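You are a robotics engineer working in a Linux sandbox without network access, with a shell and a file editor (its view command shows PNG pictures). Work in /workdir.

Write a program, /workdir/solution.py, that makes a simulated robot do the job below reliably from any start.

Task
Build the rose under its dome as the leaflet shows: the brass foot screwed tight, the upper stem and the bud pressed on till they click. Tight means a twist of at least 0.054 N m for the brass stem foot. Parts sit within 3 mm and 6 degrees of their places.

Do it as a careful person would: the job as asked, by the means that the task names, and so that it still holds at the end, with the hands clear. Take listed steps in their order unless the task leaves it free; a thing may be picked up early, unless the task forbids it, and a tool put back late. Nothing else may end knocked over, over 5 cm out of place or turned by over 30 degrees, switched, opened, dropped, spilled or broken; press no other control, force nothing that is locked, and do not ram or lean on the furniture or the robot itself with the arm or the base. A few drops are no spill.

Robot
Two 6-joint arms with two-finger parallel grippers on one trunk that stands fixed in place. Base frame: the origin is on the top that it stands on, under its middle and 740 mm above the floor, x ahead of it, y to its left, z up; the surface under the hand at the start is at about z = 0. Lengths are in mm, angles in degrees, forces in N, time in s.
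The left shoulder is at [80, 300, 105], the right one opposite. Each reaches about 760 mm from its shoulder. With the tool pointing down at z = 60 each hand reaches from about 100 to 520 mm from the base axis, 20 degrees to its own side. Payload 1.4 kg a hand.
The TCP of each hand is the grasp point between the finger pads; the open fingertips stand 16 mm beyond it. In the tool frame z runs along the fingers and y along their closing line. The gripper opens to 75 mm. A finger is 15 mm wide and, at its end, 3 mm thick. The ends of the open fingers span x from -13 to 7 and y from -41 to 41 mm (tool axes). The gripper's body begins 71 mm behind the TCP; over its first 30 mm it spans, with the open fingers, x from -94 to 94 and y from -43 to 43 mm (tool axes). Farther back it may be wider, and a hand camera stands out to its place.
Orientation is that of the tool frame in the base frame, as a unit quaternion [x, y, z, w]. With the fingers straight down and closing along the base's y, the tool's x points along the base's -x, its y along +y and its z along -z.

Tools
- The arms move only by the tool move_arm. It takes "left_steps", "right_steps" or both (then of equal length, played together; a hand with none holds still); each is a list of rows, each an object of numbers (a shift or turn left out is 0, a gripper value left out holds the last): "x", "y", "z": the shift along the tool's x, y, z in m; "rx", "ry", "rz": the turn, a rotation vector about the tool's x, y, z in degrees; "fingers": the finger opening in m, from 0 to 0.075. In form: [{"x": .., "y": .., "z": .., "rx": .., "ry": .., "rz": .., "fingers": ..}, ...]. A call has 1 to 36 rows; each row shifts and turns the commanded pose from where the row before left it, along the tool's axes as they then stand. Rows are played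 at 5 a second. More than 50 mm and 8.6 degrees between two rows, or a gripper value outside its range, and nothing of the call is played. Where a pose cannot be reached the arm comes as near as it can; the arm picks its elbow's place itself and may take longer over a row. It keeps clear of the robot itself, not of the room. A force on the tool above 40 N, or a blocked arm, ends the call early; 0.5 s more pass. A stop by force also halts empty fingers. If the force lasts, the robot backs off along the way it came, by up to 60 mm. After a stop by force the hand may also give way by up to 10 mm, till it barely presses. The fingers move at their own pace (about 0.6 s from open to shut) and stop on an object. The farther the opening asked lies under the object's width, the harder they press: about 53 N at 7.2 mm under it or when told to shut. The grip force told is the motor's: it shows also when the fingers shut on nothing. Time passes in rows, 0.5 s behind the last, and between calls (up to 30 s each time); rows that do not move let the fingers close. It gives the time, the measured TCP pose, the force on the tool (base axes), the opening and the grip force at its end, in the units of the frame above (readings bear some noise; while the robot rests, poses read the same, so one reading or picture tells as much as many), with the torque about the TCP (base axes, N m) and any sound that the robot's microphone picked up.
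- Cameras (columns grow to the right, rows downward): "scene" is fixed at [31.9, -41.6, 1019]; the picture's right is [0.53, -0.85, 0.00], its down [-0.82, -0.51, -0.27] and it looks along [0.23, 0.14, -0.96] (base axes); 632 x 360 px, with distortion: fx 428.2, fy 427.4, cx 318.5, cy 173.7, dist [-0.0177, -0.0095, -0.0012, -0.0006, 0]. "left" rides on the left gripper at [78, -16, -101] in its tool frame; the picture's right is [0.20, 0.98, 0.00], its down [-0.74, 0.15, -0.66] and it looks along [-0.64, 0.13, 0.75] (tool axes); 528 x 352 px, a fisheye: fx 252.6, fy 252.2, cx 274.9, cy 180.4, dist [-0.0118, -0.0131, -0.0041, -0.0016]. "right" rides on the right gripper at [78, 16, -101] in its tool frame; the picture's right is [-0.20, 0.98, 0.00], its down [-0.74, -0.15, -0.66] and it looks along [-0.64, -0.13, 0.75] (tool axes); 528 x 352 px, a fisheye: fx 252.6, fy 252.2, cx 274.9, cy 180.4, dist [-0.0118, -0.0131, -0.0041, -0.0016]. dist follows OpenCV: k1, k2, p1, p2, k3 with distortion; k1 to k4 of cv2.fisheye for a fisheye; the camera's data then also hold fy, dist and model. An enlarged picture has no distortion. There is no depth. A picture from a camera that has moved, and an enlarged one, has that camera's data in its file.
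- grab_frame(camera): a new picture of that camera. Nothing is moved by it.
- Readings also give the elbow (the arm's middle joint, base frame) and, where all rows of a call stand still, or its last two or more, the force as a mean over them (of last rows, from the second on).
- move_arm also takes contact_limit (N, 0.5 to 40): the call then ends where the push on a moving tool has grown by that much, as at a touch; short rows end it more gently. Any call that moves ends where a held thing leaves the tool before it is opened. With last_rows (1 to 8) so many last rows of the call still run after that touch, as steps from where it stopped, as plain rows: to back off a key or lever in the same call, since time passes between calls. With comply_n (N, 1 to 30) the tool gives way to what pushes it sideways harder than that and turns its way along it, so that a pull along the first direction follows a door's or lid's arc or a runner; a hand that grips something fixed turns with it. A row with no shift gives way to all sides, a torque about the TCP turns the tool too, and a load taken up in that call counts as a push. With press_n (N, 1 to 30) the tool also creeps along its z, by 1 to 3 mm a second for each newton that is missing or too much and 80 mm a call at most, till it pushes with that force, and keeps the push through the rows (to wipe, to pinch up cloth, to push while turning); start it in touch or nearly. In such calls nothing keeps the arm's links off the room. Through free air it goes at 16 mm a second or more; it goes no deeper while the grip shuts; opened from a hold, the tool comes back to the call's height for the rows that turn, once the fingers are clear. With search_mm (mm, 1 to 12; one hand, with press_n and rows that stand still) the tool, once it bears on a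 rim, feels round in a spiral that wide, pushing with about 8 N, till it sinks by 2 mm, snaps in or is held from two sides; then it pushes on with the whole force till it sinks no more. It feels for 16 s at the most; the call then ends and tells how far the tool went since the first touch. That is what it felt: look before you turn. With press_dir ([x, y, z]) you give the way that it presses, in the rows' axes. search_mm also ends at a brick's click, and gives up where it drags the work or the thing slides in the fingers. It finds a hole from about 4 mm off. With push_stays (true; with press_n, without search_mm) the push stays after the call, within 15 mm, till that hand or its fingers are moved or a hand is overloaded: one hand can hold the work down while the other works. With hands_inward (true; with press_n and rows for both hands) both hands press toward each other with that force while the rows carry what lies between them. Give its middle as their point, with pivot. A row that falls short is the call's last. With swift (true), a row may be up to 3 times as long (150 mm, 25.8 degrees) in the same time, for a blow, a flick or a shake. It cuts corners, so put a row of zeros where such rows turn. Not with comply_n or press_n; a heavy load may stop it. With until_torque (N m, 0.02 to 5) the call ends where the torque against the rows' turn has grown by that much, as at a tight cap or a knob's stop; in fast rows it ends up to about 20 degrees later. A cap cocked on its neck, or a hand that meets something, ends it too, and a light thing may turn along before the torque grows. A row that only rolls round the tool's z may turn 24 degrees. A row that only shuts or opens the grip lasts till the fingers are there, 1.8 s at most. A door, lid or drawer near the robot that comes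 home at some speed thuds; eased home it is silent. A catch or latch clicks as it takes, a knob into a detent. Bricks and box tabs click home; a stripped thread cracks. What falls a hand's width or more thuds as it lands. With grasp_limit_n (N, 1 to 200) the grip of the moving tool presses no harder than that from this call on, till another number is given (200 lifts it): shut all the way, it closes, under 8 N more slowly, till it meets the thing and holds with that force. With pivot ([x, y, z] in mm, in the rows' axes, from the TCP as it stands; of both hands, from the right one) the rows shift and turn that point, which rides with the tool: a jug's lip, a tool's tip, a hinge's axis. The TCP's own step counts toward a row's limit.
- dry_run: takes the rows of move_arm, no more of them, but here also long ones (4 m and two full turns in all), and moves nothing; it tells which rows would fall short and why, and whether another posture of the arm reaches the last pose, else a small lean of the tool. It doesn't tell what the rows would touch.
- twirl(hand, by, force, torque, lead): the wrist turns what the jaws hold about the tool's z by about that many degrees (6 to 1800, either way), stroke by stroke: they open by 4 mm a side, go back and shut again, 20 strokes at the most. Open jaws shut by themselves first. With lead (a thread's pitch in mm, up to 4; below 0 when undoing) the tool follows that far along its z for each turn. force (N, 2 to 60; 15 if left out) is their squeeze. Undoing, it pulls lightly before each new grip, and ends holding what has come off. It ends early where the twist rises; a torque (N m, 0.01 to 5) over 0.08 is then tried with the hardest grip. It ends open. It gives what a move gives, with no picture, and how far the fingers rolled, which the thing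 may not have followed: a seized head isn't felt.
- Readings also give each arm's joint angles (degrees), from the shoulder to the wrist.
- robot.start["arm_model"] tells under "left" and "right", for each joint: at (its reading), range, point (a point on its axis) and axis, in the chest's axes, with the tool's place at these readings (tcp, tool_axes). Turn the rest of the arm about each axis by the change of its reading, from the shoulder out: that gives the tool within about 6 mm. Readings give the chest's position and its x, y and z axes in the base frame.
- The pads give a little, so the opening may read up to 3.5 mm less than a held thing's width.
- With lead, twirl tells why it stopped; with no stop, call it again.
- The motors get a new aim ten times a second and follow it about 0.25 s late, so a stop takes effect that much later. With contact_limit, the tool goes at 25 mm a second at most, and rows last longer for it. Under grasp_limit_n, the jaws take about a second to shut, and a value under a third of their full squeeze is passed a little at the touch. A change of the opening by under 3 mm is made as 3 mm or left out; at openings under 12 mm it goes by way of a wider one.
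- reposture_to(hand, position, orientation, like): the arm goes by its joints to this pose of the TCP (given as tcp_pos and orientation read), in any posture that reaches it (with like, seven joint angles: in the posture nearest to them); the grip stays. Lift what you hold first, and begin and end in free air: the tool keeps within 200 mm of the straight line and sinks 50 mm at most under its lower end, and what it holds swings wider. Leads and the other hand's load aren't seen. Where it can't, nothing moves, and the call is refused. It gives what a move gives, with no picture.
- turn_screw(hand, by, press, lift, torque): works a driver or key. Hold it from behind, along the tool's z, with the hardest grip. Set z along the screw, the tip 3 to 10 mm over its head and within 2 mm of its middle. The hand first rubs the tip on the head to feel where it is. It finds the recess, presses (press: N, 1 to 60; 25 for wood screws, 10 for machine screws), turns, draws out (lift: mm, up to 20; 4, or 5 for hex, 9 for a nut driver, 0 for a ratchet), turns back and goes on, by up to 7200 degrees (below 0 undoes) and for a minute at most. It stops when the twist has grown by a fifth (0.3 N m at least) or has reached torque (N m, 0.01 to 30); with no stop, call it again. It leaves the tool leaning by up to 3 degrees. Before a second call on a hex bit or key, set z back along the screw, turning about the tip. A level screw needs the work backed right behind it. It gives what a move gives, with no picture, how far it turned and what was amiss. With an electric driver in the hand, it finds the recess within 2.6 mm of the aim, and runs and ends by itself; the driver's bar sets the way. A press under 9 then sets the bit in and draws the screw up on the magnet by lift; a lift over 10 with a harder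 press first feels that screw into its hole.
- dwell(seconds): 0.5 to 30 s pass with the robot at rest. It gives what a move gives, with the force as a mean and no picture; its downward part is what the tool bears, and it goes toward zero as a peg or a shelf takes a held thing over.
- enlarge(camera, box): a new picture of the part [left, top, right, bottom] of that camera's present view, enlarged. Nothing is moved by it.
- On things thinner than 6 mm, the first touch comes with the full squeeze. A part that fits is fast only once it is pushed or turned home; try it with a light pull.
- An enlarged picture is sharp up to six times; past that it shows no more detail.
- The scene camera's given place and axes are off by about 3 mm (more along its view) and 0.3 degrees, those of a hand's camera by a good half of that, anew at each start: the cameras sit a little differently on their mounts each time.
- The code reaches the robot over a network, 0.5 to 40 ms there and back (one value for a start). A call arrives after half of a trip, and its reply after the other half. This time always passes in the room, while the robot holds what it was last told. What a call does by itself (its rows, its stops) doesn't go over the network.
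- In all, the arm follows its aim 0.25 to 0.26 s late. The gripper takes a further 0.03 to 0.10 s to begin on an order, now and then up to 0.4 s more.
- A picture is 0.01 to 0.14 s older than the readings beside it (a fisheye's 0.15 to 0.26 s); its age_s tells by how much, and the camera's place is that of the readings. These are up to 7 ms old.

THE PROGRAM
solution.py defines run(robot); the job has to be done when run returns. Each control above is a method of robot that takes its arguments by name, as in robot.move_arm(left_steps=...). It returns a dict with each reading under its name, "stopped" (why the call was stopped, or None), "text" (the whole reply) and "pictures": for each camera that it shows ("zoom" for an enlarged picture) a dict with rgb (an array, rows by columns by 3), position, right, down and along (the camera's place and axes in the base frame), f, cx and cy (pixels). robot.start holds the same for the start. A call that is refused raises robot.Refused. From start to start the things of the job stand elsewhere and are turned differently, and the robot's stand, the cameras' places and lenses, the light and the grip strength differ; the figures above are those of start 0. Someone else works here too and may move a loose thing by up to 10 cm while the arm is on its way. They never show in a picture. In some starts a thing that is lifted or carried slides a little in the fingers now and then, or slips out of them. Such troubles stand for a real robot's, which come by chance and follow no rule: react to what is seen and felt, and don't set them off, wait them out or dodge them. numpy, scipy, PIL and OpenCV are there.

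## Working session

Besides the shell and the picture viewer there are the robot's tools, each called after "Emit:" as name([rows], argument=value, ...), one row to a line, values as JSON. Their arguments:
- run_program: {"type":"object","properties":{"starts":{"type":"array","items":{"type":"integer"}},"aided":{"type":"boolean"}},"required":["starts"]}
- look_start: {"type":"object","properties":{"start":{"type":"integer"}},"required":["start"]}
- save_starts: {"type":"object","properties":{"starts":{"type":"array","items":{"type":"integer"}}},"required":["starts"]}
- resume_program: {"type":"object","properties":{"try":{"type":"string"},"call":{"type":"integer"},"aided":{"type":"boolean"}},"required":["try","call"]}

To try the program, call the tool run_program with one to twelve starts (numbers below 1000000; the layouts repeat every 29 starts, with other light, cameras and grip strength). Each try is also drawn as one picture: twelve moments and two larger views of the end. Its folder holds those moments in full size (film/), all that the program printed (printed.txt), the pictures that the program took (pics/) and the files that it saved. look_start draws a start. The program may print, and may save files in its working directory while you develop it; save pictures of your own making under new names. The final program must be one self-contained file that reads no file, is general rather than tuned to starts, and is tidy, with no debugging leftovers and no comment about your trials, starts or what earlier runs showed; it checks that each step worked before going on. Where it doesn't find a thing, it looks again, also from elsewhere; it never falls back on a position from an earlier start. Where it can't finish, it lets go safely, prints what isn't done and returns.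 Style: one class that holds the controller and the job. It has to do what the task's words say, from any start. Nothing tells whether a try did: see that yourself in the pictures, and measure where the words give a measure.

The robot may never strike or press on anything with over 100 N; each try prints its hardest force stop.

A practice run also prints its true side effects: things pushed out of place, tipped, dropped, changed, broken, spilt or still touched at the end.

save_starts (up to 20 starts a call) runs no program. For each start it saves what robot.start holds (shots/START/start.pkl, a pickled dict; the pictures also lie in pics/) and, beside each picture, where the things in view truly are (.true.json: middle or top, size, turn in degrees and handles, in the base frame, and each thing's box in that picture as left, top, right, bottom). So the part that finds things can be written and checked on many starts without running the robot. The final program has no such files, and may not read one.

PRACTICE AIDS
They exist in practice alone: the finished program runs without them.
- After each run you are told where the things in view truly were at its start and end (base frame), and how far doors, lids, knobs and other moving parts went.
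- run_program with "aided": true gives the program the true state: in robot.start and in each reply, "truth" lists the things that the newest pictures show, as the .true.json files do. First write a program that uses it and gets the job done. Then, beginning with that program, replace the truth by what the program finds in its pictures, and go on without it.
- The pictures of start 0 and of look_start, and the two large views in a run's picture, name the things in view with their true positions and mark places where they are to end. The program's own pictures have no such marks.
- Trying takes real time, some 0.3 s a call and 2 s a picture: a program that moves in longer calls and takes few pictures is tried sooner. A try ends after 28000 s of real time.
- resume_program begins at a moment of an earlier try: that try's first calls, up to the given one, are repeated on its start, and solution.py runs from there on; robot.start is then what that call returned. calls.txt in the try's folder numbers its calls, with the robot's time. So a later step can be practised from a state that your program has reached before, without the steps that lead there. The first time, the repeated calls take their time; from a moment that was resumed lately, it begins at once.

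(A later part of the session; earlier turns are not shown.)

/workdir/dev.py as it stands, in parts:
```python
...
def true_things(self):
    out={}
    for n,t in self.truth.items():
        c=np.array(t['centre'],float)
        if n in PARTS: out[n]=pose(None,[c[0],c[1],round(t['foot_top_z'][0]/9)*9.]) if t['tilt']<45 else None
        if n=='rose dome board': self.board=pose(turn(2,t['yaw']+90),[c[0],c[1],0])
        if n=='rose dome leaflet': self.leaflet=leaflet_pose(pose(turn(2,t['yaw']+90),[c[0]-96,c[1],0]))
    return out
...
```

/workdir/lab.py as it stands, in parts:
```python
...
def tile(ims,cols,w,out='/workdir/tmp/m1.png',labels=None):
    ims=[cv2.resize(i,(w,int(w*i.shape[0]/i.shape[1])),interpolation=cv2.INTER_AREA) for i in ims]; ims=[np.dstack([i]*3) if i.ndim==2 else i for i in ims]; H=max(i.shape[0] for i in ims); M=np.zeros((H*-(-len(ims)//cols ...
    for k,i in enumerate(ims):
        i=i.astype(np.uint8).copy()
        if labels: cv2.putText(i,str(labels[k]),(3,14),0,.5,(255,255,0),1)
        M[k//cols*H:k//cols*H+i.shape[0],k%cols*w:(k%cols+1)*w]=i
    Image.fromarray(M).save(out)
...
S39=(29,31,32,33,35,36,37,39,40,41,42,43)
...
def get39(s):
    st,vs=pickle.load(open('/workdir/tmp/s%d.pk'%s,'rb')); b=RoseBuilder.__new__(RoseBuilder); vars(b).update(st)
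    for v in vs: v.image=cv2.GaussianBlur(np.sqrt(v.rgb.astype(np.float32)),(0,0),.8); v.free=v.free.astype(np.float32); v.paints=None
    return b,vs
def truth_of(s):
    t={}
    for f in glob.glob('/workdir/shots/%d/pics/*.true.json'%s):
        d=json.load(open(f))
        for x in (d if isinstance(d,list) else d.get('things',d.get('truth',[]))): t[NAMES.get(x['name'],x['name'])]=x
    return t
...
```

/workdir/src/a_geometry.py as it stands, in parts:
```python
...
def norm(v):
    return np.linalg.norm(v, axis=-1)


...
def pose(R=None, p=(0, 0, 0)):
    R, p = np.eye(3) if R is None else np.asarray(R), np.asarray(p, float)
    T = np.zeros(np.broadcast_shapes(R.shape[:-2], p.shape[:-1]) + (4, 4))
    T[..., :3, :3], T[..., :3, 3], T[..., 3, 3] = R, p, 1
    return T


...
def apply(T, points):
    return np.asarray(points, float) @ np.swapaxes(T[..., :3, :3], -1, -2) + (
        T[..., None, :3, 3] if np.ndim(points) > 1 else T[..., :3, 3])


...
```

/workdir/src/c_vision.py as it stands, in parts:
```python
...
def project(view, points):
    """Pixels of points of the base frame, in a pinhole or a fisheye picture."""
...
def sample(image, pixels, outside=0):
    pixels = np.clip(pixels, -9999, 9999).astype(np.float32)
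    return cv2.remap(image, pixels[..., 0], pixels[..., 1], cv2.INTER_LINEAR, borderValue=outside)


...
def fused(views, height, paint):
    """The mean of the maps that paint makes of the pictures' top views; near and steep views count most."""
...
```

```bash
cd /workdir && tail -16 runs/036_start9/solution.py | cut -c1-330; cat runs/024_start9/printed.txt | cut -c1-230 | sed -n '1,30p'; cat runs/033_start9/printed.txt | cut -c1-200 | head -40
```

```text
def run(robot):
    b=restore(robot,'/workdir/runs/035_start9/cp_cup.pk')
    try:
        n='bud'; p=b.plan_mounting(n); h=p.hand
        if not robot: return
        b.pick(h,n,p.grasp); b.go_to(h,b.tool_for(h,b.seat(n,40),p.tool)); b.align(h,p.tool,30); b.align(h,p.tool,14); b.checkpoint('budover')
        lower(b,h,p.tool,.5,2); print(tr(b,n)); b.checkpoint('onpin')
        b.relax(h); q=b.joints(h); a0=b.aim[h]-b.biased[h]; f0=0
        for f in (10,15,20,25,30,35):
            t=b.play(h,[a0+b.bias(h,q,x) for x in list(np.linspace(f0,f,5)[1:])+[f]*2]); f0=f
            b.take(h); print(f,'snap' in t,b.readings[h+'_ft_force'],b.offset(h),tr(b,n,'plinth'))
            if 'snap' in t: break
        b.play(h,[a0+b.bias(h,q,x) for x in np.linspace(f0,0,8)]);  b.relax(h)
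        b.measure_plinth(h,[b.measure_load(h,.5)]); print(b.offset(h))
        b.let_go(h,50); b.measure(h,n,3); print((inverse(b.seat(n))@b.things[n])[:3,3],tr(b,n,'plinth')); b.built.append(n); b.set_plinth(b.things['plinth']); b.checkpoint('bud')
    except Exception: traceback.print_exc(file=sys.stdout)
[-160. -150. -140. -130. -120. -110. -100.  -90.  -80.  -70.  -60.  -50.  -40.  -30.  -20.  -10.    0.   10.   20.   30.   40.   50.   60.   70.]
now 0.5065239946359358
243   573 stroke 160.51 miss [ 1.76 -0.35  0.71] lag [-0.72 -0.98  0.62 -0.78 -0.26 -1.1 ] M [0.05, -0.05, 0.05] F [2.8, -3.3, 3.4]
249   588    z [0.15 0.26 3.83] foot [310.0, 50.0, 77.0] yaw -49.0 tilt 0 plinth [310.0, 50.0, 32.0] yaw -90.0 tilt 0
254   610 stroke 230.00 miss [ 1.11 -0.44 -0.29] lag [-0.62 -0.45 -0.11  0.   -0.73 -1.15] M [0.09, -0.06, 0.04] F [1.2, -2.4, 2.9]
260   626    z [ 0.04 -0.01  3.61] foot [310.0, 50.0, 76.0] yaw 88.0 tilt 0 plinth [310.0, 50.0, 32.0] yaw -90.0 tilt 0
267   653 stroke 230.00 miss [ 0.44 -0.61 -0.28] lag [-0.66 -0.39 -0.13 -0.16 -0.54 -1.06] M [0.02, -0.04, 0.07] F [2.0, -2.3, 2.5]
273   668    z [0.13 0.11 2.69] foot [310.0, 49.0, 75.0] yaw -138.0 tilt 0 plinth [310.0, 49.0, 32.0] yaw -90.0 tilt 0
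279   693 stroke 230.00 miss [ 0.54 -0.87  0.02] lag [-0.73 -0.48  0.11 -0.41 -0.57 -1.16] M [0.09, 0.13, 0.07] F [4.6, -4.8, 3.2]
285   708    z [ 0.11 -0.    2.21] foot [310.0, 49.0, 75.0] yaw -2.0 tilt 0 plinth [310.0, 49.0, 32.0] yaw -90.0 tilt 0
289   728 stroke 230.00 miss [ 1.61 -0.29  0.12] lag [-0.83 -0.53  0.19 -0.49  0.11 -1.34] M [0.05, 0.02, 0.02] F [1.9, -4.0, 2.3]
295   744    z [ 0.33 -0.14  1.68] foot [310.0, 49.0, 74.0] yaw 133.0 tilt 0 plinth [310.0, 49.0, 32.0] yaw -90.0 tilt 0
300   766 stroke 230.00 miss [ 1.33 -0.18  0.26] lag [-0.92 -0.16 -0.27 -0.14  0.05 -1.21] M [0.01, 0.04, 0.02] F [2.0, -2.0, 1.8]
306   781    z [-0.01  0.03  1.05] foot [310.0, 49.0, 74.0] yaw -94.0 tilt 0 plinth [310.0, 49.0, 32.0] yaw -90.0 tilt 0
310   801 stroke 230.00 miss [ 0.27 -0.5  -0.26] lag [-0.97 -0.19 -0.29 -0.1   0.34 -2.14] M [-0.02, -0.1, 0.19] F [2.8, -4.6, 2.2]
316   816    z [0.08 0.23 0.25] foot [311.0, 49.0, 73.0] yaw 101.0 tilt 0 plinth [311.0, 49.0, 32.0] yaw -91.0 tilt 0
Traceback (most recent call last):
  File "solution.py", line 1302, in run
    T=b.circle(h,now,lo,z,0,push=3,sink=(now-lo)/360)
  File "solution.py", line 1173, in circle
    self.follow(hand, solve_joints(hand, poses), learn=not self.held[hand], push=push)
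    ~~~~~~~~~~~^^^^^^^^^^^^^^^^^^^^^^^^^^^^^^^^^^^^^^^^^^^^^^^^^^^^^^^^^^^^^^^^^^^^^^^
  File "solution.py", line 1289, in follow
    dirs=self.lead(hand,path)[1]; q0=self.links(hand); r=_follow(self,hand,path,*a,**k)
                                                         ~~~~~~~^^^^^^^^^^^^^^^^^^^^^^^
  File "solution.py", line 787, in follow
    text = self.play(hand, aims, opening)
  File "solution.py", line 752, in play
    raise RuntimeError('the %s arm was stopped: %s' % (hand, reply['stopped'] or 'out of reach'))
RuntimeError: the left arm was stopped: stopped in row 9 (left hand): the held thing left the tool; the commanded pose is now the measured one
400  1005 plan stem ('right', np.float64(10.2), 'tilt 18 pick 29.5 place 26.2 pen 0.0', array([313.69,  53.48,  91.83]), array([0.  , 0.01, 1.  ]))
410  1028 gripped stem 16.00 25.80 miss [ 0.02  0.02 -0.18]
416  1042 offset stem [ 0.97  1.91 26.13] 0.37
423  1054 offset stem [-0.2  -0.9  13.34] 0.16
428  1062 offset stem [ 0.5   0.66 13.69] 0.31
433  1069 offset stem [-0.85  0.13 14.09] 0.87
437  1080   down stem push 0 [-0.11  0.01  9.8 ] ft [0.1, -0.7, -0.3] w 16.00
438  1082   down stem push 0 [-0.12 -0.07  4.69] ft [-1.7, -0.8, 0.9] w 16.00
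439  1085   down stem push 0 [-0.22 -0.75  4.35] ft [2.1, 2.7, 0.4] w 16.00
440  1087   down stem push 1 [-0.36  0.07  0.92] ft [0.1, 0.5, 3.4] w 16.00
441  1090   down stem push 0 [-0.16  0.04  0.96] ft [-0.1, -0.9, 3.3] w 16.00
442  1092   down stem push 1 [-0.35  0.28  0.84] ft [-2.5, 0.0, 4.8] w 16.00
443  1095   down stem push 2 [-0.04 -0.03  0.77] ft [0.1, 1.0, 6.3] w 16.00
stem [311.0, 49.0, 115.0] z[93.0, 137.0] yaw -134.0 tilt 0;
444  1097   down stem push 4 [-0.15  0.45  0.47] ft [-2.4, -2.2, 4.3] w 16.00
stem [311.0, 49.0, 115.0] z[93.0, 137.0] yaw -135.0 tilt 1; plinth [311.0, 49.0, 32.0] z[9.0, 54.0] yaw -91.0 tilt 0; [54.02 30.35 65.13 67.44 90.42  3.38]
446  1100   down stem push 8 [-0.71  0.99  0.05] ft [-2.3, -2.7, 8.8] w 16.00
stem [311.0, 49.0, 115.0] z[93.0, 137.0] yaw -133.0 tilt 0; plinth [311.0, 49.0, 32.0] z[9.0, 54.0] yaw -91.0 tilt 0; [54.1  30.39 65.17 67.35 89.73  0.85]
448  1103   down stem push 12 [-0.91  0.35 -0.72] ft [0.5, -0.3, 14.1] w 16.00
stem [311.0, 49.0, 115.0] z[93.0, 137.0] yaw -136.0 tilt 1; plinth [311.0, 49.0, 32.0] z[9.0, 54.0] yaw -91.0 tilt 0; [54.12 30.44 65.24 67.45 90.73  4.35]
450  1105   down stem push 16 [-1.02 -0.53 -1.3 ] ft [-2.5, -2.4, 16.9] w 16.00
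stem [311.0, 49.0, 115.0] z[92.0, 137.0] yaw -139.0 tilt 1; plinth [311.0, 49.0, 32.0] z[9.0, 54.0] yaw -91.0 tilt 0; [54.05 30.5  65.26 67.64 91.26  6.56]
452  1108   down stem push 20 [-1.31  0.2  -2.06] ft [-2.5, -0.8, 22.2] w 16.00
stem [311.0, 49.0, 115.0] z[92.0, 137.0] yaw -137.0 tilt 1; plinth [311.0, 49.0, 32.0] z[9.0, 54.0] yaw -91.0 tilt 0; [54.14 30.56 65.33 67.44 90.73  4.45]
454  1110   down stem push 25 [-2.89 -1.4  -8.51] ft [-2.0, -1.3, 22.1] w 16.00
stem [311.0, 49.0, 114.0] z[92.0, 136.0] yaw -136.0 tilt 1; plinth [311.0, 49.0, 32.0] z[9.0, 54.0] yaw -91.0 tilt 0; [54.15 31.22 65.69 67.53 90.39  3.49]
456  1113   down stem push 30 [-3.07 -2.67 -9.43] ft [0.2, 2.6, 27.4] w 16.00
stem [311.0, 49.0, 114.0] z[91.0, 136.0] yaw -136.0 tilt 1; plinth [311.0, 49.0, 32.0] z[9.0, 54.0] yaw -91.0 tilt 0; [54.13 29.42 68.77 65.14 90.64  3.98]
[ 0.2   0.33 -0.12]
[-1.18  1.21 -0.52] stem [311.0, 49.0, 114.0] z[92.0, 136.0] yaw -136.0 tilt 0; plinth [311.0, 49.0, 32.0] z[9.0, 54.0] yaw -91.0 tilt 0;
```

```bash
cd /workdir && ls -t tmp/*.py | head -24; for f in $(ls -t tmp/*.py | sed -n 2,14p); do if grep -q "fused(" $f; then echo "== $f"; cut -c1-260 $f; fi; done | head -90; grep -n "265" tmp/src_ctx5/*.py
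```

```text
tmp/lay.py
tmp/a.py
tmp/cal.py
tmp/fingfit.py
tmp/b.py
tmp/src_ctx5/c_vision.py:93:        view.free[(v > 265) | (np.hypot(u - view.centre[0], v - view.centre[1]) > view.f)] = 0
```

```bash
cd /workdir && cut -c1-260 tmp/a.py; sed -n 85,98p tmp/src_ctx5/c_vision.py; ls tmp | head -80 | tr '\n' ' '
```

```text
exec(open('/workdir/lab.py').read())
D={'cup':[],'bud':[]}
for s in S39:
    b,vs=get39(s)
    for v in vs:
        if v.tag in D and v.truth[v.tag]['tilt']<1:
            t=v.truth[v.tag]; c=t['centre']; T=pose(None,[c[0],c[1],round(t['foot_top_z'][0]/9)*9.]); sh=PARTS[v.tag]
            T1=centred([v],sh,T)[1]; ray=T1[:3,3]-v.pose[:3,3]; T1=shifted(T1,ray*(T[2,3]-T1[2,3])/ray[2])
            f=locate(v,sh,[T1],covariance(3,.3,.2),4); D[v.tag].append((v,f.pose))
def climb(name,mk,p,score,steps):
    best=score(mk(p))
    for st in steps:
        for j in range(len(p)):
            for d in(st,-st):
                while True:
                    q=p.copy(); q[j]+=d; sc=score(mk(q))
                    if sc>best+1e-4: best,p=sc,q
                    else: break
    print(name,'%.3f'%best,p); return p
cup=lambda p: painted([(p[5],0),(9,0),(13,1.3),(16.8,3),(19.5,4.8),(22,7),(24.6,9.8),(26.9,13),(28.8,16.4),(p[0],p[1]),(p[2],p[3]),(p[2]-2,p[3]),(22,17.1),(p[4],2.9),(p[4],5.8),(p[5],5.8),(p[5],0)],[(0,RED)],regular=17)
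p=climb('cup sil',cup,np.array([31,22,29,26.5,7,3.7]),lambda sh:np.mean([likeness([v],sh,T)[0] for v,T in D['cup']]),(1,.5))
bud=lambda p: painted(SOCKET+[(p[0],13),(p[1],17),(p[2],22),(p[3],28),(p[4],34.8),(p[5],p[6]),(0,p[6])],[(0,GREEN),(10,RED)],regular=30)
climb('bud sil',bud,np.array([12.1,15.9,17.8,19,18.2,12.8,40]),lambda sh:np.mean([centred([v],sh,T)[0] for v,T in D['bud']]),(.5,.25))
for R in(6.8,6.9,7,7.1):
  print(R,[ '%.3f'%np.mean([refine([v],cup(np.r_[p[:4],R,r]),T,T,covariance(3,.3,.2),(2,1,.8)).quality for v,T in D['cup']]) for r in(3.4,3.5,3.6,3.7,3.8)])


def mask_fingers(view, tool, opening):
    for finger in finger_points(opening):
        for k in range(len(finger) - 1):
            cover(view, apply(tool, finger[k:k + 2].reshape(-1, 3)), 2 + int(view.f / 120))
    if view.dist is not None:
        v, u = np.indices(view.free.shape)
        view.free[(v > 265) | (np.hypot(u - view.centre[0], v - view.centre[1]) > view.f)] = 0


def outline(view, shape, T, spacing):
    """The edges of a shape at pose T: points, their pixels, outward directions there, is-silhouette."""
    eye = apply(inverse(T), view.pose[:3, 3])
008_start4.pkl 008_start4.png 008_start9.pkl 008_start9.png G.pk a.png a.py b.png b.py cal.py cupT.pk dev.log domeT.pk fing.pk fingfit.pk fingfit.py lay.py leafT.pk lying.pk m1.png m2.png obs-50.pkl obs50.pkl s29.pk s31.pk s32.pk s33.pk s35.pk s36.pk s37.pk s39.pk s40.pk s41.pk s42.pk s43.pk src_ctx5 up.pk 
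```

```bash
cd /workdir && cat > tmp/a.py <<'E'
exec(open('/workdir/lab.py').read())
ims=[]
for s in (29,33,41):
    b,vs=get39(s); g=[v for v in vs if v.dist is not None]
    m=fused(g,9,lambda im,free:np.moveaxis(im,-1,0)**2); m=np.moveaxis(m,0,-1); m=np.clip(m*170/np.percentile(m,90),0,255).astype(np.uint8)
    ims.append(np.ascontiguousarray(np.rot90(m)[:, ::-1]))
tile(ims,1,1120)
t=truth_of(0); print(t['rose dome board'])
E
python tmp/a.py
```

```text
{'name': 'rose dome board', 'centre': [291.0, 103.0, 9.0], 'size': [620.0, 270.0, 18.0], 'yaw': -91.0, 'tilt': 0, 'foot_top_z': [0.0, 18.0], 'box': [3, -35, 539, 166]}
```

View /workdir/tmp/m1.png

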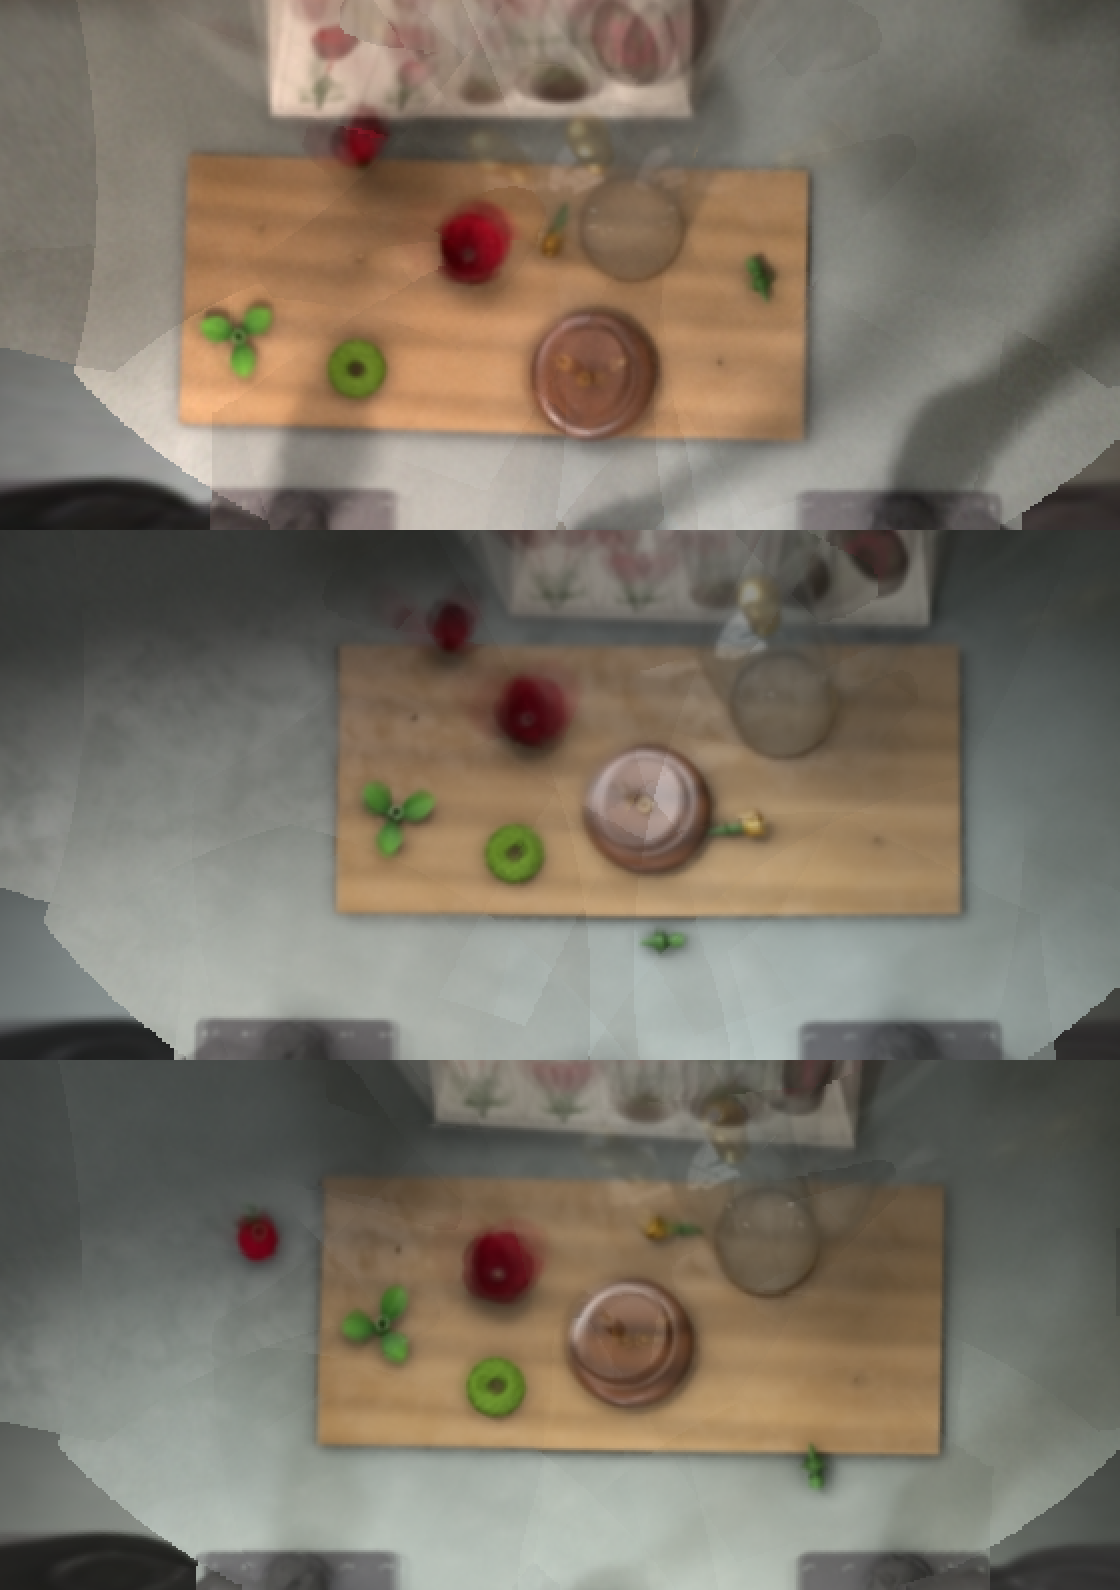

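```bash
cd /workdir && cat > tmp/a.py <<'E'
exec(open('/workdir/lab.py').read())
L=[]
X,Y=np.meshgrid(np.arange(140,-140,-.5),np.arange(320,-320,-.5),indexing='ij')
for s in S39:
    b,vs=get39(s); b.truth=truth_of(s-29); b.true_things()
    P=apply(b.board,np.dstack([X,Y,0*X+11]).reshape(-1,3)).reshape(*X.shape,3)
    for v in vs:
        px=project(v,P); im=sample(v.image,px).mean(2); fr=sample(v.free,px)>.99
        d=im/(cv2.GaussianBlur(im,(0,0),10)+.1); L.append(np.where(fr,d,np.nan).astype(np.float16))
L=np.array(L); M=np.concatenate([np.nanpercentile(L[:,i:i+40].astype(np.float32),35,axis=0) if 0 else np.nanmean(np.clip(L[:,i:i+40].astype(np.float32),.93,1.02),axis=0) for i in range(0,560,40)])
M=np.clip((M-np.nanmedian(M))*6000+160,0,255); tile([np.nan_to_num(M).astype(np.uint8)],1,1280)
E
python tmp/a.py
```

```text
(no output)
```

View /workdir/tmp/m1.png

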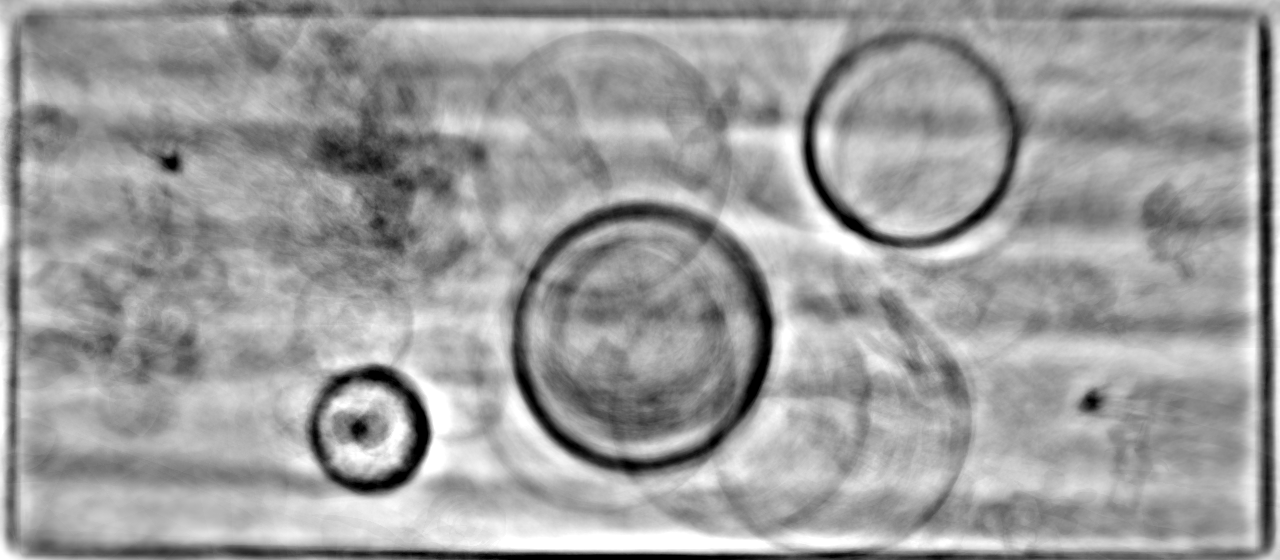

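```bash
cd /workdir && cat > tmp/a.py <<'E'
exec(open('/workdir/lab.py').read())
X,Y=np.meshgrid(np.arange(140,-140,-.5),np.arange(320,-320,-.5),indexing='ij'); ims=[]
for s in (29,35,40):
    b,vs=get39(s); b.truth=truth_of(s-29); b.true_things()
    P=apply(b.board,np.dstack([X,Y,0*X+9]).reshape(-1,3)).reshape(*X.shape,3); best=0*X; out=np.zeros((*X.shape,3))
    for v in vs:
        px=project(v,P); r=norm(P-v.pose[:3,3]); w=(sample(v.free,px)>.99)*v.f/r*(v.pose[2,3]/r)
        im=sample(v.image,px)**2; k=w>best; out[k]=im[k]; best=np.maximum(best,w)
    ims.append(np.clip(out*190/np.percentile(out,90),0,255).astype(np.uint8))
tile(ims,1,1100)
E
python tmp/a.py
```

```text
(no output)
```

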